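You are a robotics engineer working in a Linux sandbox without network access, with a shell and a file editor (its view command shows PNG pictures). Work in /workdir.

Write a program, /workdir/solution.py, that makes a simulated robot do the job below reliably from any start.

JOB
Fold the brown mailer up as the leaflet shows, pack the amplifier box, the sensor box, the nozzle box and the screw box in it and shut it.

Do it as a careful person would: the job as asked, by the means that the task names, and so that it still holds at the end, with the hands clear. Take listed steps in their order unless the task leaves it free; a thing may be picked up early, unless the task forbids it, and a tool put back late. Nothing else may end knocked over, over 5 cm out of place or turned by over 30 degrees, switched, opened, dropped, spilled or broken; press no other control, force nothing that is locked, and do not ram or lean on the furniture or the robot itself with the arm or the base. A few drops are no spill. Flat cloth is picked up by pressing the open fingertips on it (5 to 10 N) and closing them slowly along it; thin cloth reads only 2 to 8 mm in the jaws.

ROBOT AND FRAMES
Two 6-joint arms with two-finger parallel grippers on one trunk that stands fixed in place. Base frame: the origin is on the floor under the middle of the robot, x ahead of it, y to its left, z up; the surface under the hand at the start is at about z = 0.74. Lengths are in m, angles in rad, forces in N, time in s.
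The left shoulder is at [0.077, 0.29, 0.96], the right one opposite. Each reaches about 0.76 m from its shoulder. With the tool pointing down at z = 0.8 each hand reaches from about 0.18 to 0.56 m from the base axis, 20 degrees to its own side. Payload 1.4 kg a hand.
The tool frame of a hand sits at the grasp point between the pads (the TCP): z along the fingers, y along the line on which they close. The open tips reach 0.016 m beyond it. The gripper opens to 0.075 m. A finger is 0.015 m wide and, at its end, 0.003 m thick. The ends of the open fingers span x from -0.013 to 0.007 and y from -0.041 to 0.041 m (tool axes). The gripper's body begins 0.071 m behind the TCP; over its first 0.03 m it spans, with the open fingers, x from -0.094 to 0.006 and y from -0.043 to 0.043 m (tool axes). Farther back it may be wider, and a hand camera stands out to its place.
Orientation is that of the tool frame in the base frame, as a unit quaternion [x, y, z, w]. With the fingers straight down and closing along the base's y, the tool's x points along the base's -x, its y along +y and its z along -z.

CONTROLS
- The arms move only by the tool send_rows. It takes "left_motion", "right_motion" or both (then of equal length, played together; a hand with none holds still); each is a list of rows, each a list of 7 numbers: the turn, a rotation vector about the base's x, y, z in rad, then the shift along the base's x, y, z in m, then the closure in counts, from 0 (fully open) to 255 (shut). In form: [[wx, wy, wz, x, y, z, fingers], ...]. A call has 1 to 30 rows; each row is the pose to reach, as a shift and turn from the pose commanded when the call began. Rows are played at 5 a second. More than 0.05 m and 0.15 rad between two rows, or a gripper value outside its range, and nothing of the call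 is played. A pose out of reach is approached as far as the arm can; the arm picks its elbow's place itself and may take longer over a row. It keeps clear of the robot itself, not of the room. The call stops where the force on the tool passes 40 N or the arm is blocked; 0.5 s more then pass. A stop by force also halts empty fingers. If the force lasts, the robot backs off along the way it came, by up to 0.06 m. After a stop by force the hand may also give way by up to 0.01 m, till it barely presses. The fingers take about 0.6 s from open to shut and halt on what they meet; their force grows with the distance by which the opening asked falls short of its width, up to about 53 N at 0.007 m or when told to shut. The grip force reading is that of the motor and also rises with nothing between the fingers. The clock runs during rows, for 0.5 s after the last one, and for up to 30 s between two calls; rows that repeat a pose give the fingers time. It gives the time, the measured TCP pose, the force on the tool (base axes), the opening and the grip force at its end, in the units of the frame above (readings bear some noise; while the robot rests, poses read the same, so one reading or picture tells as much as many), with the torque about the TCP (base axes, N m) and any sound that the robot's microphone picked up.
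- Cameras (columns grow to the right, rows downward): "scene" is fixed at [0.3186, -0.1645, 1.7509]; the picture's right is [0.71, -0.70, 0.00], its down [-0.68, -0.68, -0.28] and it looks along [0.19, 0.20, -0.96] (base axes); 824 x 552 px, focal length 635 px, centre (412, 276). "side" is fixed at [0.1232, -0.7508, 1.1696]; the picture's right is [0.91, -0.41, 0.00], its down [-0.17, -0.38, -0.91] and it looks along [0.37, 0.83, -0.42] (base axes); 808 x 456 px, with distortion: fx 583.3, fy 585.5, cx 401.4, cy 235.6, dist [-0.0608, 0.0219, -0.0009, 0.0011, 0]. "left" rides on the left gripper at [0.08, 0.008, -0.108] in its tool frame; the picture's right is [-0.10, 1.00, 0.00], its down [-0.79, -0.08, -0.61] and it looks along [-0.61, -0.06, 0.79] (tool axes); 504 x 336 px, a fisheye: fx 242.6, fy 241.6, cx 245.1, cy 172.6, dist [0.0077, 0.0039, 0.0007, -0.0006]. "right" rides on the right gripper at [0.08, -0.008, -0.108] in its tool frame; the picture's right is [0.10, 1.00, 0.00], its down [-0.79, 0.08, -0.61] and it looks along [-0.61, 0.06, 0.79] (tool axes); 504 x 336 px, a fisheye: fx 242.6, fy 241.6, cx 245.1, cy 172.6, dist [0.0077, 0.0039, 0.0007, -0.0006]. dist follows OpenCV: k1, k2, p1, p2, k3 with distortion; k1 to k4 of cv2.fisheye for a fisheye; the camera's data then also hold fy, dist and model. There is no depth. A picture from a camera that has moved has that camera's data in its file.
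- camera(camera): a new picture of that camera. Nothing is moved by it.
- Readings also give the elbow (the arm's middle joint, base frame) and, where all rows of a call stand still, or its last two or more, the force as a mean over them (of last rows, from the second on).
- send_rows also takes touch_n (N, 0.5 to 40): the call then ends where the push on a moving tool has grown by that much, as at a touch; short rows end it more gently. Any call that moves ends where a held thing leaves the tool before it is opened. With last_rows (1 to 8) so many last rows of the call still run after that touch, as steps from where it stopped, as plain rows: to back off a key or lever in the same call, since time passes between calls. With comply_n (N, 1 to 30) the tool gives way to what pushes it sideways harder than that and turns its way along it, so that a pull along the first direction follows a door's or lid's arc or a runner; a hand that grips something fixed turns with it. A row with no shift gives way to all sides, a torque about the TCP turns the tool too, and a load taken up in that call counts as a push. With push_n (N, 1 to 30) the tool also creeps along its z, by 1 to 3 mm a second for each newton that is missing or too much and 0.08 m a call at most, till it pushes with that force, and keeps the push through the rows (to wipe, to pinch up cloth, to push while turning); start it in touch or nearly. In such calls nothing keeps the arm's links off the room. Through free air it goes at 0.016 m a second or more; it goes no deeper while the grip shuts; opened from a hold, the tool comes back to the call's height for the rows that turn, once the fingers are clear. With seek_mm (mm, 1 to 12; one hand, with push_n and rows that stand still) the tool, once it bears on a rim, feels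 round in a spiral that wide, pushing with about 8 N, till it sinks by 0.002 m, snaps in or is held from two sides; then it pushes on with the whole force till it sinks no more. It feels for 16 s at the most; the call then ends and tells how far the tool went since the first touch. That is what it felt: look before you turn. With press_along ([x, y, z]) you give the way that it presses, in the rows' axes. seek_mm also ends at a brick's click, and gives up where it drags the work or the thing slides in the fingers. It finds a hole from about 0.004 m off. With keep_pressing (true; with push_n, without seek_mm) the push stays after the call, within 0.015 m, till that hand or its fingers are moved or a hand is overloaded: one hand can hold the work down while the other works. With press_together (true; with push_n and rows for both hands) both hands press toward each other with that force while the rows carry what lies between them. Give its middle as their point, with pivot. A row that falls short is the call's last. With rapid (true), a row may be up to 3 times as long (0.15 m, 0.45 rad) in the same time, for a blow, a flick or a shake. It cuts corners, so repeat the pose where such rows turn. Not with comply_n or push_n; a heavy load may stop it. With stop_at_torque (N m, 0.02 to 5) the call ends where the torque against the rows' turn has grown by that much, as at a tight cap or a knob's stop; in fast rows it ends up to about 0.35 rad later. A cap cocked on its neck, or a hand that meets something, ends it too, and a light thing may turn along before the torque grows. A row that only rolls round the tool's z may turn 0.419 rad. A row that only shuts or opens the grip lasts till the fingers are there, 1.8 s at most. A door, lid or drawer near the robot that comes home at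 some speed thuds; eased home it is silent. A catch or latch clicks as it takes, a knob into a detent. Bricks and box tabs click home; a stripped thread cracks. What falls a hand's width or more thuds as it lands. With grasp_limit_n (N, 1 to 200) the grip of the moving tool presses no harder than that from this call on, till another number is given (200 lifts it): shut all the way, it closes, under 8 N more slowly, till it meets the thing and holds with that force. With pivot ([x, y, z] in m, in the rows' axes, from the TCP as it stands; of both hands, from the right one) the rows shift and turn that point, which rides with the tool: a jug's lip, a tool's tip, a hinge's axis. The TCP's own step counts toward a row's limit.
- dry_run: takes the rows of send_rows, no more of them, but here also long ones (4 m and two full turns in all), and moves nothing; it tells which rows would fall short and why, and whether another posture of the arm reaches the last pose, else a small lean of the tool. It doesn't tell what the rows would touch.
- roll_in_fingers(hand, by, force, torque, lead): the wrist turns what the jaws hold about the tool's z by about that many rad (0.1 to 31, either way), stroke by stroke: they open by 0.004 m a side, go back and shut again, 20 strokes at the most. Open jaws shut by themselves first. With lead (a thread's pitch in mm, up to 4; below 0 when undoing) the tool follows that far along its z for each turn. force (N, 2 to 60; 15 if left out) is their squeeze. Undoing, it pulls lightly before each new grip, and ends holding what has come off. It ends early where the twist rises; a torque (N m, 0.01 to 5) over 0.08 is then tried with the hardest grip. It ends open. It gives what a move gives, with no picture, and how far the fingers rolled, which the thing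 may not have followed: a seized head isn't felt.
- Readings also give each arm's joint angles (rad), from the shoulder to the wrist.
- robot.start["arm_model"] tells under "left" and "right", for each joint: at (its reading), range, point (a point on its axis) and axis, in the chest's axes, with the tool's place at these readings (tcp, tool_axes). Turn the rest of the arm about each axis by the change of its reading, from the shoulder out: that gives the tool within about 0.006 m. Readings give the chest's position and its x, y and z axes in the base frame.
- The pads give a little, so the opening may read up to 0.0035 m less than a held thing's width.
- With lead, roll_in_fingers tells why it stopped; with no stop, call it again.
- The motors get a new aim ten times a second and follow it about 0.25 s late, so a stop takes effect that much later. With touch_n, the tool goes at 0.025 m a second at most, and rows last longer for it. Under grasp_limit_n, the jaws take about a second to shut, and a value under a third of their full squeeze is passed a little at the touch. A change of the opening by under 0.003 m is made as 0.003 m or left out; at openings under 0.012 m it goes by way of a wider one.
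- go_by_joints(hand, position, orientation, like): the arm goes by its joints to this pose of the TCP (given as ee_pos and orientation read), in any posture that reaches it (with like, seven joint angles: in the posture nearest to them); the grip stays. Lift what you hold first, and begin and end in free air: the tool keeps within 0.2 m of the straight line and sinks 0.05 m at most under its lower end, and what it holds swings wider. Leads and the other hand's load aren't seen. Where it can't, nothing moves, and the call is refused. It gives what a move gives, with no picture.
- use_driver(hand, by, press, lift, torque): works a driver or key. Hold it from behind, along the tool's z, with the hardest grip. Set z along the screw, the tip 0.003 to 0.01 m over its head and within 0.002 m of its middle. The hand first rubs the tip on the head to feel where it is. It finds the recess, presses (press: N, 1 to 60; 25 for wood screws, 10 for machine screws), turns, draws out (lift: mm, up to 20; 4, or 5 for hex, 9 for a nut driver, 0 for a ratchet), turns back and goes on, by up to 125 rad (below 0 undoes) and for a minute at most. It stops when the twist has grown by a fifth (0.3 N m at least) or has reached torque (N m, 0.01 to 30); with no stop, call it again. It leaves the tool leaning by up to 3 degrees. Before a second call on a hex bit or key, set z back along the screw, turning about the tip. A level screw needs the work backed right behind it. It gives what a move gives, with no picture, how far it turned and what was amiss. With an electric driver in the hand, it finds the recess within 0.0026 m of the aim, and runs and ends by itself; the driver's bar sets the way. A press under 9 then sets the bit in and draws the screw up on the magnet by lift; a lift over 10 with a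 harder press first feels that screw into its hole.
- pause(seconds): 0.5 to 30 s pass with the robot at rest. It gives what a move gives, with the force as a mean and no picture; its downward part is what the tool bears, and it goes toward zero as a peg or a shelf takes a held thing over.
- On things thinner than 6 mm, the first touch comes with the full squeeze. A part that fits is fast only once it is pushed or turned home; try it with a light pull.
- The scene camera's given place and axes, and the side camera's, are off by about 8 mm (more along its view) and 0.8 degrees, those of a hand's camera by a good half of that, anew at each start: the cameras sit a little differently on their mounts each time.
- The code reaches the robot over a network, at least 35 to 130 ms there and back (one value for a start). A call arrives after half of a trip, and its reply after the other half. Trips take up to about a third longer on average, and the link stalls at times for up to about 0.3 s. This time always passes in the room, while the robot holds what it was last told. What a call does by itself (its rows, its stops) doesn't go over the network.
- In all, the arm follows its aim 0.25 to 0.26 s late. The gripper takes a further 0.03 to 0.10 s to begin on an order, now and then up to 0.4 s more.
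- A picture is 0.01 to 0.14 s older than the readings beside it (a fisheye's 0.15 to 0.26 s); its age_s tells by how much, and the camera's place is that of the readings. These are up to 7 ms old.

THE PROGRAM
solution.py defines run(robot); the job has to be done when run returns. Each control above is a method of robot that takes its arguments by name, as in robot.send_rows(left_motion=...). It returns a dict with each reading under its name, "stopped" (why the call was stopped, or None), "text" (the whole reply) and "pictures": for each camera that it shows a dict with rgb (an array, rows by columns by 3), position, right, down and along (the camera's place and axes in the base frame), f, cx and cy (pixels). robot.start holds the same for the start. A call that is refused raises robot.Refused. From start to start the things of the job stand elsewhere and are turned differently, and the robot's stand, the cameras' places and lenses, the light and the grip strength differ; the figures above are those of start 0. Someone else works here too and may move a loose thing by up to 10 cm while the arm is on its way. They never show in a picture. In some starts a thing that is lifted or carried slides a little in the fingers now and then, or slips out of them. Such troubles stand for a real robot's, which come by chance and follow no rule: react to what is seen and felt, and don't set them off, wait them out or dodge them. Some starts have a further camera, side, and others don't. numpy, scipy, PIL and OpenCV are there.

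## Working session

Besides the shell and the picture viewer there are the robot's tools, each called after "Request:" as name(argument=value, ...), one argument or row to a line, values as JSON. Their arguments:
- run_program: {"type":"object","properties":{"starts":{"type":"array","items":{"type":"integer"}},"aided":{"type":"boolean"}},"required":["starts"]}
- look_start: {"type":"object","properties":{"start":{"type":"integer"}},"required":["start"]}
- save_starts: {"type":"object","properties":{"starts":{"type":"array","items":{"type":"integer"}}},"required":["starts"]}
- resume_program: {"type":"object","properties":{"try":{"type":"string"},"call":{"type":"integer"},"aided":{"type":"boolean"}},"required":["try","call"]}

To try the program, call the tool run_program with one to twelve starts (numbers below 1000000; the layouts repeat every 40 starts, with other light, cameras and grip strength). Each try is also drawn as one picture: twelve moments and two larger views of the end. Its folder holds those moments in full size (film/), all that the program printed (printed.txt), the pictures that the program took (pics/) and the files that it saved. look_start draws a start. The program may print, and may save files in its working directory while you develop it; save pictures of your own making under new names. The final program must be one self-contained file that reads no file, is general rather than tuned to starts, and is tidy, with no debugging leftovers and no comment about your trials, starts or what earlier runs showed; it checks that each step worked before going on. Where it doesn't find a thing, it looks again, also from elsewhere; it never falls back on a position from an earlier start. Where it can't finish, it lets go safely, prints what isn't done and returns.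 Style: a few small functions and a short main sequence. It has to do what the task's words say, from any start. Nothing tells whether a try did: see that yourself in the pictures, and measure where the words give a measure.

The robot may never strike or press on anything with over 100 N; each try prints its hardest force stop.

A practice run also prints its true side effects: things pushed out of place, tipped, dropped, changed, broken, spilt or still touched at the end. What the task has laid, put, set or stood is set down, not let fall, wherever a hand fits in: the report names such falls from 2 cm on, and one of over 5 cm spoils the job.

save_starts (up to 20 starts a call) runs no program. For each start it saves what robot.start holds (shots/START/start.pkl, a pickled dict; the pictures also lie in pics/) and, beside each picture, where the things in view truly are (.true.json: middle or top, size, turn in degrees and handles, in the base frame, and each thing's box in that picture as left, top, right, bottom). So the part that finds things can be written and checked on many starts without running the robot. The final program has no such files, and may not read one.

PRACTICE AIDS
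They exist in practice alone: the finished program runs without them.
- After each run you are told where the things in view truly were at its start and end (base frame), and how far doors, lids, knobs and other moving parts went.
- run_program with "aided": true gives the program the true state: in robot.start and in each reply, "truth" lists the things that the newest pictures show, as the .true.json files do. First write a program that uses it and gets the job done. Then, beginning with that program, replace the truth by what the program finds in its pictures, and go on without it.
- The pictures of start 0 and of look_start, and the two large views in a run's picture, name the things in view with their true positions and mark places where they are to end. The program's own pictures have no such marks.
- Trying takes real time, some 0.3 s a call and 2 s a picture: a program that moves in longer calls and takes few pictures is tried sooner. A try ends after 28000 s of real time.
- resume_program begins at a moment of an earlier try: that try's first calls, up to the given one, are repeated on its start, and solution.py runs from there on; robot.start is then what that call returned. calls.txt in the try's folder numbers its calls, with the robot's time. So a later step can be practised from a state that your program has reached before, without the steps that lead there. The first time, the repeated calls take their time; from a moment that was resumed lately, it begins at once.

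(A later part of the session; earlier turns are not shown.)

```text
truly, at the end (base frame, m): brown mailer middle [0.4, -0.004, 0.741], turned -85.0 degrees; amplifier box middle [0.396, 0.052, 0.752], turned -174.0 degrees; brown mailer inside top [0.404, -0.003, 0.743], turned -85.0 degrees; sensor box middle [0.426, 0.001, 0.752], turned 91.0 degrees; nozzle box middle [0.405, -0.06, 0.752], turned 13.0 degrees; screw box middle [0.383, -0.009, 0.752], turned 95.0 degrees; blue t-shirt middle [0.428, -0.602, 0.73], its own corners (two of the hem, then the upper outer ends) [[0.505, -0.418, 0.722], [0.577, -0.493, 0.722], [0.404, -0.602, 0.733], [0.458, -0.618, 0.729]], the middle of its top edge [0.634, -0.715, 0.732], 29% lying open; spare lead coupler middle [0.188, 0.848, 0.807], turned 0.0 degrees; spare lead coupler middle [0.128, 0.866, 0.807], turned 0.0 degrees
truly, parts that move: brown mailer left wall top turns from 90 (shut) to 0 (open) degrees: 0 at the start, -0.1 to 98 on the way, 89.9 at the end; brown mailer left outer wall turns from 90 (shut) to 0 (open) degrees: -0 at the start, -0 to 89.8 on the way, 89.5 at the end; brown mailer left inner wall turns from 90 (shut) to 0 (open) degrees: 0 at the start, 0 to 104.1 on the way, 89.3 at the end; brown mailer left back ear turns from 90 (shut) to 0 (open) degrees: 0 at the start, -78.8 to 144.4 on the way, 89.5 at the end; brown mailer right front ear turns from 90 (shut) to 0 (open) degrees: -0 at the start, -76.7 to 153 on the way, 89.5 at the end; brown mailer left front ear turns from 90 (shut) to 0 (open) degrees: -0 at the start, -76.7 to 155 on the way, 89.5 at the end; brown mailer left lid wing turns from 90 (shut) to 0 (open) degrees: 0 at the start, 0 to 172 on the way, 93.6 at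 the end; brown mailer front wall turns from 90 (shut) to 0 (open) degrees: 0 at the start, -0.1 to 162.1 on the way, 89.2 at the end
A step did not go through: stopped in row 20 (right hand): the force on the tool passed its limit at 40 N (the readings are from after the stop); the commanded pose is now the measured one.
The mailer is folded, packed and shut.

start 119: the program ran to its end; ended at 1304 s after 452 calls; force stops 0; side effects: none; picture: runs/122_start119/film.png
truly, at the start (base frame, m): brown mailer middle [0.429, -0.086, 0.741], turned -89.0 degrees; amplifier box middle [0.318, 0.228, 0.749], turned 60.0 degrees; brown mailer inside top [0.433, -0.086, 0.743], turned -89.0 degrees; sensor box middle [0.467, 0.251, 0.749], turned 76.0 degrees; nozzle box middle [0.536, -0.337, 0.749], turned 140.0 degrees; screw box middle [0.524, -0.456, 0.749], turned 61.0 degrees; brown mailer left front ear middle [0.345, 0.027, 0.741], turned to -0.0 degrees (shut 90.0, open 0.0); brown mailer left inner wall middle [0.426, 0.101, 0.741], turned to 0.0 degrees (shut 90.0, open 0.0); brown mailer left wall top middle [0.426, 0.069, 0.741], turned to 0.0 degrees (shut 90.0, open 0.0); brown mailer left outer wall middle [0.427, 0.037, 0.741], turned to -0.0 degrees (shut 90.0, open 0.0); brown mailer right front ear middle [0.349, -0.201, 0.741], turned to -0.0 degrees (shut 90.0, open 0.0); brown mailer front wall middle [0.346, -0.087, 0.741], turned to 0.0 degrees (shut 90.0, open 0.0); brown mailer left back ear middle [0.509, 0.029, 0.741], turned to 0.0 degrees (shut 90.0, open 0.0); brown mailer right outer wall middle [0.43, -0.208, 0.741], turned to -0.0 degrees (shut 90.0, open 0.0); brown mailer right wall top middle [0.431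, -0.241, 0.741], turned to 0.0 degrees (shut 90.0, open 0.0); brown mailer right inner wall middle [0.431, -0.272, 0.741], turned to 0.0 degrees (shut 90.0, open 0.0)
truly, at the end (base frame, m): brown mailer middle [0.398, -0.009, 0.741], turned -86.0 degrees; amplifier box middle [0.402, 0.045, 0.752], turned 1.0 degrees; brown mailer inside top [0.402, -0.009, 0.743], turned -86.0 degrees; sensor box middle [0.427, -0.005, 0.752], turned 87.0 degrees; nozzle box middle [0.402, -0.063, 0.752], turned -175.0 degrees; screw box middle [0.382, -0.016, 0.752], turned 94.0 degrees; spare lead plug middle [0.053, 0.716, 0.816], turned 0.0 degrees; spare lead plug middle [0.013, 0.698, 0.816], turned 0.0 degrees
truly, parts that move: brown mailer left front ear turns from 90 (shut) to 0 (open) degrees: -0 at the start, -76.7 to 151.6 on the way, 89.5 at the end; brown mailer left inner wall turns from 90 (shut) to 0 (open) degrees: 0 at the start, 0 to 108.3 on the way, 89.7 at the end; brown mailer left wall top turns from 90 (shut) to 0 (open) degrees: 0 at the start, -0.1 to 98.4 on the way, 89.6 at the end; brown mailer left outer wall turns from 90 (shut) to 0 (open) degrees: -0 at the start, -0 to 90 on the way, 89.5 at the end; brown mailer right front ear turns from 90 (shut) to 0 (open) degrees: -0 at the start, -76.7 to 151.4 on the way, 89.5 at the end; brown mailer front wall turns from 90 (shut) to 0 (open) degrees: 0 at the start, 0 to 162.2 on the way, 89.3 at the end; brown mailer left back ear turns from 90 (shut) to 0 (open) degrees: 0 at the start, -78.4 to 150 on the way, 89.5 at the end; brown mailer right outer wall turns from 90 (shut) to 0 (open) degrees: -0 at the start, -0 to 90.4 on the way, 89.5 at the end
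A step did not go through: the box has been moved.
The mailer is folded, packed and shut.
```

```bash
cd /workdir && cat ends.py && python3 ends.py 122
```

```text
import sys,glob
from PIL import Image, ImageDraw
ds=sorted(glob.glob(f'runs/{sys.argv[1]}_start*'),key=lambda d:int(d.split('start')[1]))
W=Image.new('RGB',(4*340,-(-len(ds)//4)*300))
for i,d in enumerate(ds):
    f=sorted(glob.glob(d+'/pics/*_left.png')+glob.glob(d+'/pics/*_right.png'))[-1]
    m=Image.open(f).convert('RGB').crop((165,40,335,190)).resize((340,300),Image.LANCZOS)
    ImageDraw.Draw(m).text((4,4),d.split('_')[1],fill=(255,255,0)); W.paste(m,((i%4)*340,(i//4)*300))
W.save('v/m.png')
```

View /workdir/v/m.png

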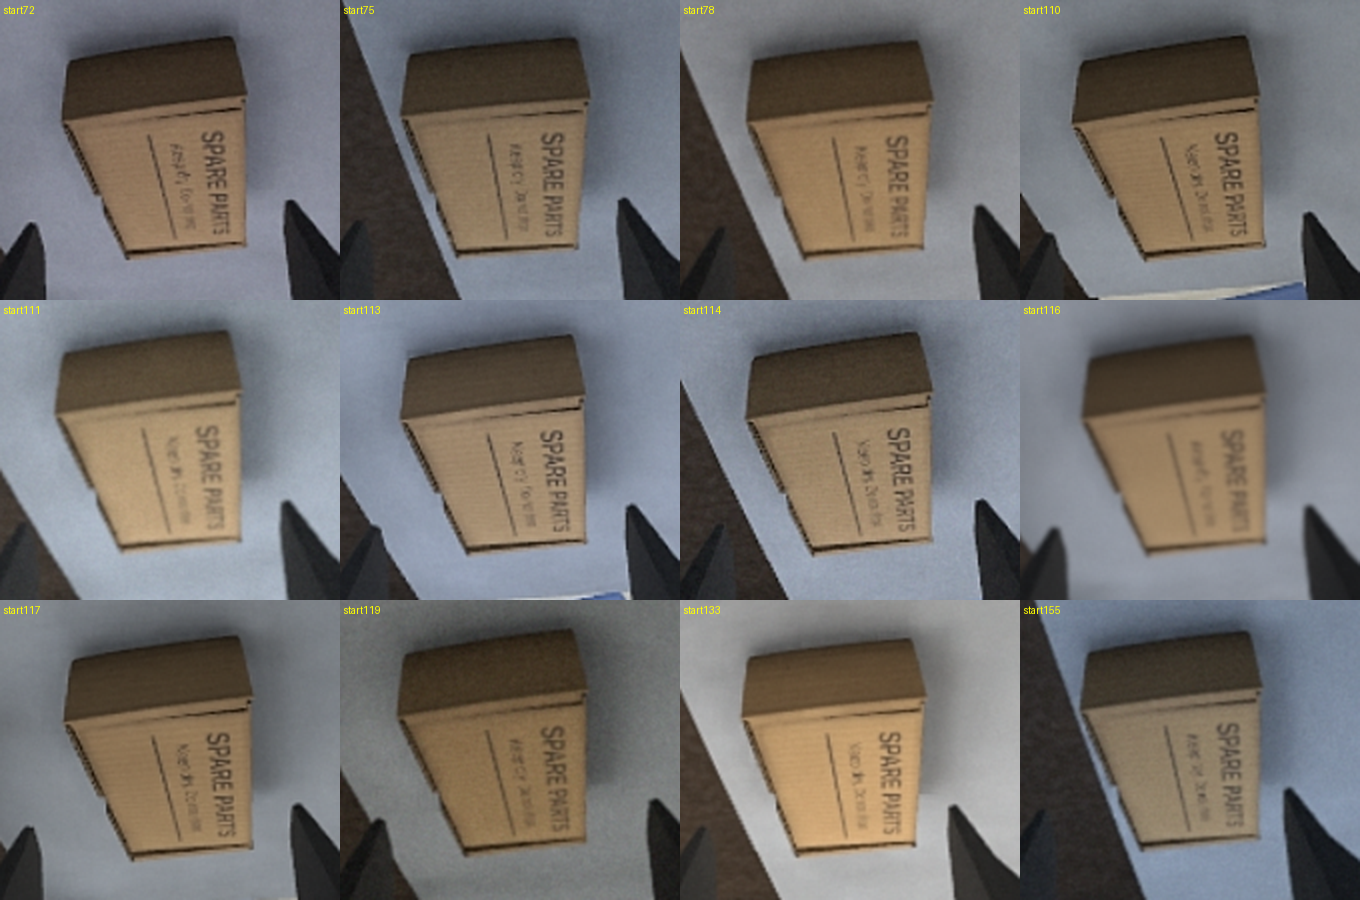

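```bash
cd /workdir && sed -n 1,620p solution.py
```

```text
"""Fold a roll-end mailer with two arms, pack four small boxes in it and shut it.

Poses are 4x4 matrices. A hand's pose is that of the point between its fingertips.
The mailer's frame lies under the middle of its floor: u toward the lid, v to the left, z up.
"""
import re
from contextlib import suppress
from functools import lru_cache, partial, reduce
from itertools import islice, product

import cv2
import numpy as np
from scipy.ndimage import map_coordinates
from scipy.optimize import least_squares
from scipy.spatial.transform import Rotation

TABLE = 0.74
CARD = 0.003
TIP = 0.016
MM = 0.001
OPEN, SHUT = 0.075, 0.0
SIDES = {"left": 1, "right": -1}


class Failed(Exception):
    """A step could not be done."""


class Stopped(Failed):
    """A move ended before its goal."""


class OutOfReach(Stopped):
    """The arm could not follow its path."""


def check(condition, trouble):
    if not condition:
        raise Failed(trouble)


# ---------------------------------------------------------------- geometry

def unit(v):
    return np.asarray(v, float) / np.linalg.norm(v)


def turn(w):
    return cv2.Rodrigues(np.asarray(w, float))[0]


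def turn_of(R):
    return Rotation.from_matrix(R).as_rotvec()


def pose(R=np.eye(3), p=(0, 0, 0)):
    T = np.eye(4)
    T[:3, :3], T[:3, 3] = R, p
    return T


def inverse(T):
    return pose(T[:3, :3].T, -T[:3, :3].T @ T[:3, 3])


def apply(T, points):
    return np.asarray(points, float) @ T[:3, :3].T + T[:3, 3]


def shifted(T, by):
    return pose(T[:3, :3], T[:3, 3] + by)


def flat(x, y, yaw):
    """The pose of a thing that lies on the table."""
    return pose(turn([0, 0, yaw]), [x, y, TABLE])


def yaw_of(T):
    return np.arctan2(T[1, 0], T[0, 0])


def about(point, axis, angle):
    R = turn(unit(axis) * angle)
    return pose(R, point - R @ np.asarray(point, float))


def between(A, B, t):
    R = turn(t * turn_of(B[:3, :3] @ A[:3, :3].T)) @ A[:3, :3]
    return pose(R, A[:3, 3] + t * (B[:3, 3] - A[:3, 3]))


def gap(A, B):
    """Distance and angle between two poses."""
    return np.linalg.norm(B[:3, 3] - A[:3, 3]), np.linalg.norm(turn_of(B[:3, :3] @ A[:3, :3].T))


def square(R):
    u, _, v = np.linalg.svd(np.asarray(R, float))
    return u @ v


def attitude(yaw=0, lean=0, toward=0):
    """Fingers down with the camera on the robot's side, turned by yaw, then leant so that
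    they point toward the given bearing. All in degrees."""
    yaw, lean, toward = np.radians([yaw, lean, toward])
    down = np.diag([-1.0, 1, -1])
    return turn(lean * np.array([np.sin(toward), -np.cos(toward), 0])) @ turn([0, 0, yaw]) @ down


# ---------------------------------------------------------------- arms

JOINTS = [0, 1, 3, 4, 5, 6]
ELBOW, LEAST_BEND = 2, 0.38
STIFFNESS = np.array([78.0, 75, 65, 11, 11, 10])
SLACK = np.zeros(3)
OUT_OF_REACH = "out of reach"
TO_TIP = pose(p=[0, 0, TIP])
FINGERTIPS, PALM = np.zeros(3), MM * np.array([6, 0, -87])
CUBE = np.array(list(product((-1, 1), repeat=3)))
HAND = [MM * np.array([(x, side * y, z) for x, y, z in corners for side in (1, -1)]) for corners in (
    [(-10, 45, 4), (10, 45, 4), (-105, 55, -65), (15, 55, -65), (-105, 55, -130), (15, 55, -130)],
    [(0, 28, -105), (108, 28, -105), (0, 28, -165), (108, 28, -165)],
    [(x, 60, z) for x in (-125, 35) for z in (-120, -225)])]


class Arm:
    """One arm: its kinematics, what is known of its errors, and what it was last told."""

    def __init__(self, name, start):
        model, chest = start["arm_model"][name], np.array(start["chest position"])
        self.name, self.side = name, SIDES[name]
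        self.home = np.array(model["at"])[JOINTS]
        self.limits = np.array(model["range"])[JOINTS]
        self.limits[ELBOW, 0] = LEAST_BEND
        self.points = np.array(model["point"])[JOINTS] + chest
        self.axes = np.array([unit(model["axis"][j]) for j in JOINTS])
        self.tool = pose(square(np.transpose(model["tool_axes"])), model["tcp"] + chest) @ TO_TIP
        self.offset, self.base = np.zeros(6), np.eye(4)
        self.friction = np.radians([0.2, 0.78, 0.45, 0.4, 0.45, 0.35])
        self.mount = self.lens = None
        self.lost, self.lapsed, self.bearing, self.way_out = True, False, FINGERTIPS, []
        self.read(start)
        self.opening = self.width
        self.rebase()

    def read(self, reply):
        n = self.name
        self.reading = pose(Rotation.from_quat(reply[n + "_orientation"]).as_matrix(),
                            reply[n + "_ee_pos"]) @ TO_TIP
        self.joints = self.invert(self.reading, np.array(reply[n + "_joint angles"])[JOINTS], -np.inf, np.inf)[0]
        self.width, self.grip = reply[n + "_gripper_width"], reply[n + "_finger_force"]
        self.force = np.array(reply.get(n + "_mean force", reply[n + "_force"]))

    def rebase(self):
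        """Take the place where the arm is for the one it was told to go to."""
        self.aim, self.lead, self.push = self.reading, np.zeros(6), SLACK
        self.goal_joints = self.joints + self.offset
        self.goal = self.true_pose()

    def state(self):
        return self.goal, self.opening, self.push

    def chain(self, q):
        """The tips' pose, and each joint's axis and a point on it."""
        R, t, axes, points = np.eye(3), np.zeros(3), [], []
        for axis, point, angle in zip(self.axes, self.points, q - self.home):
            axes.append(R @ axis)
            points.append(R @ point + t)
            r = turn(axis * angle)
            t, R = t + R @ (point - r @ point), R @ r
        return pose(R, t) @ self.tool, np.array(axes), np.array(points)

    def forward(self, q):
        return self.base @ self.chain(q)[0]

    def true_pose(self):
        return self.forward(self.joints + self.offset)

    def solids(self):
        """Convex bodies that hold the arm as it stands."""
        tips, _, points = self.chain(self.joints + self.offset)
        joints = points[1:5, None] + 0.045 * CUBE
        links = [np.r_[a, b] for a, b in zip(joints, joints[1:])]
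        return [apply(self.base, solid) for solid in links + [apply(tips, part) for part in HAND]]

    def solve(self, T, *seeds):
        """Joint angles for a true pose, and by how much they miss it."""
        low, high = (self.limits + self.offset[:, None] + [0.02, -0.02]).T
        best = None, np.inf
        for q in seeds or (self.goal_joints, self.home):
            if best[1] > MM:
                found = self.invert(inverse(self.base) @ T, q, low, high)
                best = found if found[1] < 0.8 * best[1] else best
        return best

    def invert(self, T, q, low, high):
        for _ in range(40):
            now, axes, points = self.chain(q)
            error = np.r_[T[:3, 3] - now[:3, 3], 0.1 * turn_of(T[:3, :3] @ now[:3, :3].T)]
            if np.linalg.norm(error) < 5e-5:
                break
            J = np.r_[np.cross(axes, now[:3, 3] - points).T, 0.1 * axes.T]
            for _ in range(2):
                step = J.T @ np.linalg.solve(J @ J.T + 2e-5 * np.eye(6), error)
                J = J * ~(((q <= low) & (step < 0)) | ((q >= high) & (step > 0)))
            new = np.clip(q + step * min(1, 0.4 / (np.abs(step).max() + 1e-9)), low, high)
            if np.abs(new - q).max() < 1e-4:
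                break
            q = new
        return q, np.linalg.norm(error)

    def order(self, q, push=SLACK):
        """The pose to command so that the soft joints come to q and the tips push as asked."""
        self.lead = np.clip(self.lead + 3 * (q - self.goal_joints), -self.friction, self.friction)
        self.goal_joints, self.push = q, push
        tips, axes, points = self.chain(q)
        told = q - self.offset + self.lead + np.cross(axes, apply(tips, self.bearing) - points) @ push / STIFFNESS
        return self.chain(np.clip(told, *(self.limits + [0.004, -0.004]).T))[0]


def row_between(start, T, opening):
    shift = (T @ inverse(TO_TIP))[:3, 3] - (start @ inverse(TO_TIP))[:3, 3]
    counts = np.clip(255 * (1 - opening / OPEN), 0, 255)
    return [*map(float, turn_of(T[:3, :3] @ start[:3, :3].T)), *map(float, shift), float(counts)]


class Hands:
    """Moves both arms along paths of true poses."""

    def __init__(self, robot):
        self.robot = robot
        self.left, self.right = (Arm(name, robot.start) for name in SIDES)
        self.both = self.left, self.right
        self.clicks = 0

    def other(self, arm):
        return self.right if arm is self.left else self.left

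    def call(self, control, **arguments):
        try:
            reply = getattr(self.robot, control)(**arguments)
        except self.robot.Refused as refusal:
            raise Failed(str(refusal)) from refusal
        for arm in self.both:
            arm.read(reply)
        self.clicks += reply["text"].count("click")
        return reply

    def pause(self, seconds=0.5):
        self.call("pause", seconds=seconds)

    def picture(self, name):
        return self.robot.camera(camera=name)["pictures"][name]

    def jump(self, arm, T):
        """Go to a pose by the joints; this also makes the commanded pose known."""
        q, _ = arm.solve(T)
        aim = arm.order(q)
        tcp = aim @ inverse(TO_TIP)
        reply = self.call("go_by_joints", hand=arm.name, position=tcp[:3, 3].tolist(),
                          orientation=Rotation.from_matrix(tcp[:3, :3]).as_quat().tolist(),
                          like=np.insert(q - arm.offset, 2, 0).tolist())
        arm.aim, arm.goal, arm.lost = aim, T, bool(reply["stopped"])
        if arm.lost:
            arm.rebase()
            raise Stopped(reply["stopped"])

    def travel(self, paths, speed=0.2, **options):
        """Move briskly through free air, by the joints where the straight way is barred.
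        An arm whose commanded pose was lost at a stop gets it anew."""
        ends = {arm: reduce(waypoint, path, arm.state()) for arm, path in paths.items()}
        try:
            self.move(paths, speed=speed, spin=0.7, **options)
        except OutOfReach:
            for arm, (T, _, _) in ends.items():
                self.jump(arm, T)
            self.move({arm: [end] for arm, end in ends.items()}, **options)
        for arm in paths:
            if arm.lost:
                self.jump(arm, arm.goal)

    def move(self, paths, speed=0.12, spin=0.55, **options):
        """paths maps arms to lists of waypoints. A waypoint is a pose, an opening, a push, or a
        tuple of such; what it leaves out stays. The arms pass their waypoints together."""
        steps = {arm: [] for arm in paths}
        last = {arm: arm.state() for arm in paths}
        for i in range(max(map(len, paths.values()))):
            ahead, count = {}, 1
            for arm, path in paths.items():
                ahead[arm] = waypoint(last[arm], path[i]) if i < len(path) else last[arm]
                (A, a, f), (B, b, g) = last[arm], ahead[arm]
                distance, angle = gap(A, B)
                count = max(count, 5 * distance / speed, 5 * angle / spin, abs(b - a) / 0.02,
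                            np.linalg.norm(g - f) / 4)
            count = int(np.ceil(count - 1e-6))
            for arm in paths:
                (A, a, f), (B, b, g) = last[arm], ahead[arm]
                steps[arm] += [(between(A, B, t), a + (b - a) * t, f + (g - f) * t)
                               for t in np.arange(1, count + 1) / count]
            last = ahead
        self.play(steps, **options)

    def play(self, steps, carrying=False, **options):
        """Send the steps as rows. An idle arm that lost its push at a stop gets it back. A mere jolt
        stops a hand that presses down hard, so the rows go on after two such stops."""
        rows = [{arm: (arm.order(arm.solve(T)[0], push), opening) for arm, (T, opening, push) in zip(steps, step)}
                for step in zip(*steps.values())]
        for arm in steps:
            arm.goal, arm.lapsed = steps[arm][-1][0], False
        jolts = 0
        while rows:
            held = {arm: (arm.order(arm.goal_joints, arm.push), arm.opening) for arm in self.both if arm.lapsed}
            rows = [held | row for row in rows]
            rows = short_rows([{arm: (arm.aim, arm.opening) for arm in rows[0]}] + rows)
            batch = rows[:30]
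            reply = self.call("send_rows", **options, **{
                arm.name + "_motion": [row_between(arm.aim, *row[arm]) for row in batch] for arm in batch[0]})
            stopped, short = reply["stopped"], reply["text"].partition(OUT_OF_REACH)[2]
            row = re.search(r"row (\d+)", stopped or short)
            done = min(int(row[1]), len(batch)) if row else len(batch)
            for arm, (aim, opening) in batch[done - 1].items():
                arm.aim, arm.opening, arm.lapsed = aim, opening, False
            for arm in self.both:
                if stopped or f"{arm.name} hand {OUT_OF_REACH}" in reply["text"]:
                    arm.aim, arm.lost, arm.lapsed = arm.reading, True, arm not in steps and arm.push.any()
            jolted = stopped and any(f"{arm.name} hand" in stopped and arm.push[2] < -10 for arm in self.both)
            jolts += bool(jolted)
            harmless = not stopped or jolted and jolts <= 2 or "left the tool" in stopped and not carrying
            if shortfall(short) > 0.015 or not harmless:
                for arm in steps:
                    if arm.aim is arm.reading:
                        arm.rebase()
                    else:
                        arm.goal = arm.true_pose()
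                raise Stopped(stopped) if stopped else OutOfReach("a pose is out of reach")
            rows = rows[done:] or rows[-1:] * bool(stopped)


def shortfall(text):
    miss = re.search(r"short by ([\d.]+) m and ([\d.]+) rad", text)
    return float(miss[1]) + 0.1 * float(miss[2]) if miss else np.inf if text else 0


def short_rows(rows):
    """The rows after the first, with more put in where the steps are too long."""
    out = []
    for last, row in zip(rows, rows[1:]):
        gaps = [gap(last[arm][0], row[arm][0]) for arm in row]
        parts = max(int(np.ceil(max(distance / 0.042, angle / 0.14, 1e-6))) for distance, angle in gaps)
        out += [{arm: (between(last[arm][0], T, k / parts), opening) for arm, (T, opening) in row.items()}
                for k in range(1, parts + 1)]
    return out


def waypoint(last, item):
    state = list(last)
    for part in item if isinstance(item, tuple) else (item,):
        state[(1, 2, 0)[np.ndim(part)]] = part
    return tuple(state)


# ---------------------------------------------------------------- cameras

class View:
    """A picture with its camera's lens and pose."""

    def __init__(self, data, T=None):
        self.data, self.rgb = data, data["rgb"]
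        self.given = pose(square(np.c_[data["right"], data["down"], data["along"]]), data["position"])
        self.T = self.given if T is None else T
        colour = self.rgb.astype(np.float32) + 8
        self.grey = cv2.GaussianBlur(colour.mean(2), (0, 0), 0.6)
        self.brown = cv2.GaussianBlur((colour[..., 0] - colour[..., 2]) / colour.sum(2), (0, 0), 0.7)

    def project(self, points, T=None):
        x, y, z = np.moveaxis(apply(inverse(self.T if T is None else T), points), -1, 0)
        d = self.data
        if d.get("model") == "fisheye":
            r = np.hypot(x, y) + 1e-12
            angle = np.arctan2(r, z)
            scale = angle * np.polyval(np.r_[d["dist"][::-1], 1], angle ** 2) / r
            a, b = x * scale, y * scale
        else:
            a, b = x / np.maximum(z, 0.01), y / np.maximum(z, 0.01)
            if "dist" in d:
                k1, k2, p1, p2, k3 = d["dist"]
                r2 = np.minimum(a * a + b * b, 2)
                scale = np.polyval([k3, k2, k1, 1], r2)
                a, b = (a * scale + 2 * p1 * a * b + p2 * (r2 + 2 * a * a),
                        b * scale + p1 * (r2 + 2 * b * b) + 2 * p2 * a * b)
        return np.stack([d["cx"] + d["f"] * a, d["cy"] + d.get("fy", d["f"]) * b], -1)

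    def inside(self, pixels, border=3):
        height, width = self.grey.shape
        return ((pixels > border) & (pixels < [width - border, height - border])).all(-1)

    def sample(self, image, pixels):
        return map_coordinates(image, [pixels[..., 1] - 0.5, pixels[..., 0] - 0.5], order=1, mode="nearest")

    def plan(self, image, xs, ys, z=TABLE):
        """The picture as seen from straight above, on a level plane: rows are x, columns y."""
        x, y = np.meshgrid(xs, ys, indexing="ij")
        pixels = (self.project(np.stack([x, y, np.full_like(x, z)], -1)) - 0.5).astype(np.float32)
        return cv2.remap(image, pixels[..., 0], pixels[..., 1], cv2.INTER_LINEAR)


def nudge(T, x):
    return pose(turn(x[:3]) @ T[:3, :3], T[:3, 3] + x[3:])


# ---------------------------------------------------------------- the flat blank

HALF_OUTLINE = MM * np.array([
    (-101.5, 0), (-104, 6.5), (-111.7, 9.5), (-111.7, 90), (-110, 90), (-108, 116), (-94, 140.5),
    (-61, 140.5), (-57, 136), (-57, 91.5), (-55.3, 91.5), (-55.3, 152.5), (-51.5, 153),
    (-48.8, 214.5), (-37, 214.5), (-37, 217.5), (-21, 217.5), (-21, 214.5), (21, 214.5),
    (21, 217.5), (37, 217.5), (37, 214.5), (48.8, 214.5), (51.5, 153), (55.3, 152.5),
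    (55.3, 91.5), (57, 91.5), (57, 136), (61, 140.5), (94, 140.5), (108, 116), (110, 90),
    (112, 90), (112, 83), (114.5, 83), (117, 94), (122, 104), (131, 114), (143, 123), (159, 132),
    (194, 132), (209.5, 84.5), (217, 83), (217, 78.5), (250, 78.5), (263.5, 73), (270, 58), (270, 0)])
OUTLINE = np.r_[HALF_OUTLINE, HALF_OUTLINE[-2:0:-1] * [1, -1]]


def within(polygon, point):
    """How far a point lies inside a polygon; below zero outside."""
    return cv2.pointPolygonTest(np.float32(polygon / MM), tuple(map(float, point / MM)), True) * MM


def rim_points(polygon, step=0.004):
    """Points along a polygon's longer sides, with their outward normals."""
    found = []
    for a, b in zip(polygon, np.roll(polygon, -1, 0)):
        length, tangent = np.linalg.norm(b - a), unit(b - a)
        normal = np.array([-tangent[1], tangent[0]])
        if length > 0.012:
            found += [np.r_[a + tangent * t, normal] for t in np.arange(0.003, length - 0.002, step)]
    found = np.array([f for f in found if within(polygon, f[:2] + 0.006 * f[2:]) < -0.003])
    return found[:, :2], found[:, 2:]


RIM, RIM_NORMALS = rim_points(OUTLINE)


def rim_hits(view, camera, reach):
    """Where brown ends near the blank's outline, for a camera pose in the blank's frame."""
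    near_side = ((camera[:2, 3] - RIM) * RIM_NORMALS).sum(1) > 0
    points = np.c_[RIM, np.where(near_side, 0.0005, CARD)]
    pixels = view.project(points, camera)
    out = np.c_[RIM_NORMALS, np.zeros(len(RIM))] * MM
    tangent = view.project(points + np.cross(out, [0, 0, 1]), camera) - pixels
    normals = tangent[:, ::-1] * [1, -1] / np.linalg.norm(tangent, axis=1)[:, None]
    normals *= np.sign((normals * (view.project(points + out, camera) - pixels)).sum(1))[:, None]
    offsets = np.arange(-reach - 2, reach + 2.01, 0.25)
    line = pixels[:, None] + normals[:, None] * offsets[None, :, None]
    brown, grey = view.sample(view.brown, line), view.sample(view.grey, line)
    fall = (brown[:, :-16] - brown[:, 16:] > 0.07) & (grey[:, 16:] > 0.6 * grey[:, :-16])
    slope = (brown[:, 5:-11] - brown[:, 11:-5]) * fall
    good = (slope.max(1) > 0) & view.inside(pixels)
    hits = pixels + normals * offsets[slope.argmax(1) + 8][:, None]
    return points[good], hits[good], normals[good]


def fit_outline(view, camera, place, size, widths):
    """Fit the numbers x so that the outline, seen from place(camera, x), lies on the picture's.
    Returns the camera's pose in the blank's frame and how many points agree."""
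    for reach in widths:
        points, hits, normals = rim_hits(view, camera, reach)
        if len(points) < 30:
            return camera, 0
        fit = least_squares(lambda x: ((view.project(points, place(camera, x)) - hits) * normals).sum(1),
                            np.zeros(size), loss="cauchy", f_scale=max(0.5, reach / 5), x_scale="jac")
        camera = place(camera, fit.x)
    return camera, int((np.abs(fit.fun) < 1).sum())


def slide(camera, x):
    return pose(turn([0, 0, x[2]]), [x[0], x[1], 0]) @ camera


def find_blank(view):
    """The flat blank's pose in a picture from above, or None."""
    cell, half = 0.004, 72
    xs, ys = np.arange(-0.15, 1.0, cell), np.arange(-0.7, 0.7, cell)
    bright = view.grey > 0.45 * np.median(view.grey[view.grey > np.percentile(view.grey, 50)])
    table = np.percentile(view.plan(view.brown, np.arange(0.35, 0.6, cell), np.arange(-0.35, 0.35, cell)), 25)
    brown = view.plan(np.float32(np.clip((view.brown - table - 0.11) / 0.05, -1, 1) * bright), xs, ys)
    best = -np.inf, None
    for yaw in np.radians(np.arange(0, 360, 4)):
        shape = np.zeros((2 * half + 1,) * 2, np.float32)
        corners = OUTLINE @ turn([0, 0, yaw])[:2, :2].T / cell + half
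        cv2.fillPoly(shape, [np.int32(np.round(corners[:, ::-1]))], 1)
        shape = 2 * shape - cv2.dilate(shape, np.ones((13, 13)))
        _, score, _, (j, i) = cv2.minMaxLoc(cv2.matchTemplate(brown, shape, cv2.TM_CCORR))
        if score > best[0]:
            best = score, flat(xs[i + half], ys[j + half], yaw)
    camera, agree = fit_outline(view, inverse(best[1]) @ view.T, slide, 3, (10, 6, 4))
    return view.T @ inverse(camera) if agree > 60 else None


# ---------------------------------------------------------------- calibration

APEX = np.array([0.0045, 0.0025, 0.0])
ERROR_SIZES = np.repeat([0.008, 0.012, 0.045, 0.003, 0.014, 0.005, 0.001], [1, 2, 3, 3, 2, 3, 3])
# The hand's yaw, lean and its bearing, then its place from the blank's middle in mm.
LOOKS = [(75, 50, -90, 20, 260, 130), (60, 60, -90, -50, 240, 110), (85, 55, -60, -10, 180, 90),
         (70, 55, -60, -120, 60, 90), (50, 25, -30, -60, -80, 140), (55, 20, 0, 60, -60, 90),
         (75, 5, 90, 100, -60, 80), (-45, 20, 0, -110, -80, 140), (-90, 25, 0, 30, 120, 110),
         (-90, 25, -150, -10, 130, 100), (-45, 55, -90, 30, 110, 180), (-40, 20, -30, 80, 140, 90),
         (-30, 10, 60, 100, 190, 180), (-65, 50, -30, -80, 240, 170)]


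def rest_pose(arm):
    return pose(attitude(), [0.16, 0.5 * arm.side, 0.95])


def park(hands, *arms):
    """Lift the hands and take them aside, out of the cameras' way."""
    arms = arms or hands.both
    hands.travel({arm: [at_least(arm.goal, 0.18), rest_pose(arm)] for arm in arms})


def leave(hands, arm):
    """Take a hand that has held the work out by the way that was noted for it."""
    way, arm.way_out = arm.way_out, []
    hands.move({arm: way}, speed=0.15)


def draw_back(hands):
    """Let go and take the hands out of the work along their fingers, the one that holds it down last."""
    for arm in sorted(hands.both, key=lambda arm: len(arm.way_out)):
        arm.bearing = FINGERTIPS
        if arm.way_out:
            with suppress(Stopped):
                leave(hands, arm)
        elif arm.goal[2, 3] < TABLE + 0.3 and gap(arm.goal, rest_pose(arm))[0] > 0.1:
            opening = min(OPEN, arm.width + 0.02 * (arm.opening < arm.width - MM))
            for step in ((SLACK, opening), above(back_off(arm.goal, 70), 15)):
                with suppress(Stopped):
                    hands.move({arm: [step]}, grasp_limit_n=200)


def attempt(hands, step, *arguments):
    """Do a step and take the hands aside. Returns whether it went through."""
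    try:
        step(hands, *arguments)
    except Failed as trouble:
        print(f"A step did not go through: {trouble}.")
        draw_back(hands)
        return False
    finally:
        park(hands)
    return True


def find_apex(views, guess):
    """The pixel of a fingertip's point, which stays dark in all of a hand's pictures."""
    grey = np.median([v.grey for v in views], 0)
    column, row = np.int32(guess)
    patch = cv2.resize(grey[row - 16:row + 20, column - 16:column + 16], None, fx=8, fy=8,
                       interpolation=cv2.INTER_CUBIC)
    dark = patch < (np.percentile(patch, 4) + np.percentile(patch, 70)) / 2
    _, labels, stats, _ = cv2.connectedComponentsWithStats(np.uint8(dark))
    rows, columns = np.nonzero(labels == 1 + stats[1:, cv2.CC_STAT_AREA].argmax())
    top = rows < rows.min() + 12
    return np.array([column - 16 + (columns[top].mean() + 0.5) / 8, row - 16 + rows.min() / 8])


def fit_lens(views, nominal):
    """The hand camera's true pose on the hand, from where it sees the open fingertips."""
    tips = np.array([APEX * [1, s, 1] + [0, s * OPEN / 2, 0] for s in (-1, 1)])
    seen = np.array([find_apex(views, p) for p in views[0].project(tips, nominal)])
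    fit = least_squares(lambda x: np.r_[(views[0].project(tips, nudge(nominal, x)) - seen).ravel() / 0.3,
                                        x[:3] / 0.004, x[3:] / 0.003], np.zeros(6))
    return nudge(nominal, fit.x)


def reach_margin(arm, T):
    """How far the nearest joint stays from its stop; below zero out of reach or too near the robot's stand."""
    q, miss = arm.solve(T, arm.home)
    bulges = apply(T, MM * np.array([(98, 0, -150), (98, 0, -116), (-44, 0, -215), (-94, 0, -100)]))
    if miss > MM or ((bulges[:, 0] < 0.195) & (bulges[:, 2] < 0.92)).any():
        return -1.0
    return min(np.min(q - arm.offset - arm.limits[:, 0]), np.min(arm.limits[:, 1] - q + arm.offset))


def look_poses(arm, blank):
    """Varied poses from which the hand's camera sees the blank."""
    for yaw, lean, toward, dx, dy, height in LOOKS:
        place = np.array([min(blank[0, 3], 0.42), blank[1, 3], TABLE]) + MM * np.array([dx, dy * arm.side, height])
        poses = (pose(attitude(yaw * arm.side, lean, toward * arm.side), place + back * np.array([-0.5, arm.side, 0]))
                 for back in np.arange(0, 0.13, 0.02))
        yield from islice((T for T in poses if reach_margin(arm, T) > 0.08), 1)


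def survey(hands, arm, blank):
    """Look at the blank from many postures, and learn the joints' friction and the camera's place.
    Returns the joint readings and the view for each posture."""
    shots, lags = [], []
    friction, arm.friction = arm.friction, np.zeros(6)
    for T in look_poses(arm, blank):
        with suppress(Failed):
            hands.jump(arm, T)
            hands.pause()
            shots.append((arm.joints, View(hands.picture(arm.name))))
            lags.append(arm.goal_joints - arm.offset - arm.joints)
            nominal = inverse(arm.reading) @ shots[-1][1].given
    if len(shots) < 4:
        raise Failed(f"the {arm.name} hand cannot look at the mailer")
    arm.friction = 0.9 * (friction + 2 * np.median(np.abs(lags), 0)) / 3
    arm.lens = arm.mount = fit_lens([view for _, view in shots], nominal)
    hands.jump(arm, rest_pose(arm))
    return shots


def sightings(arm, shots, blank):
    """The joint readings and the camera's pose in the blank's frame, for each view that shows it well."""
    found = []
    for joints, view in shots:
        camera = inverse(blank) @ arm.forward(joints + arm.offset) @ arm.lens
```

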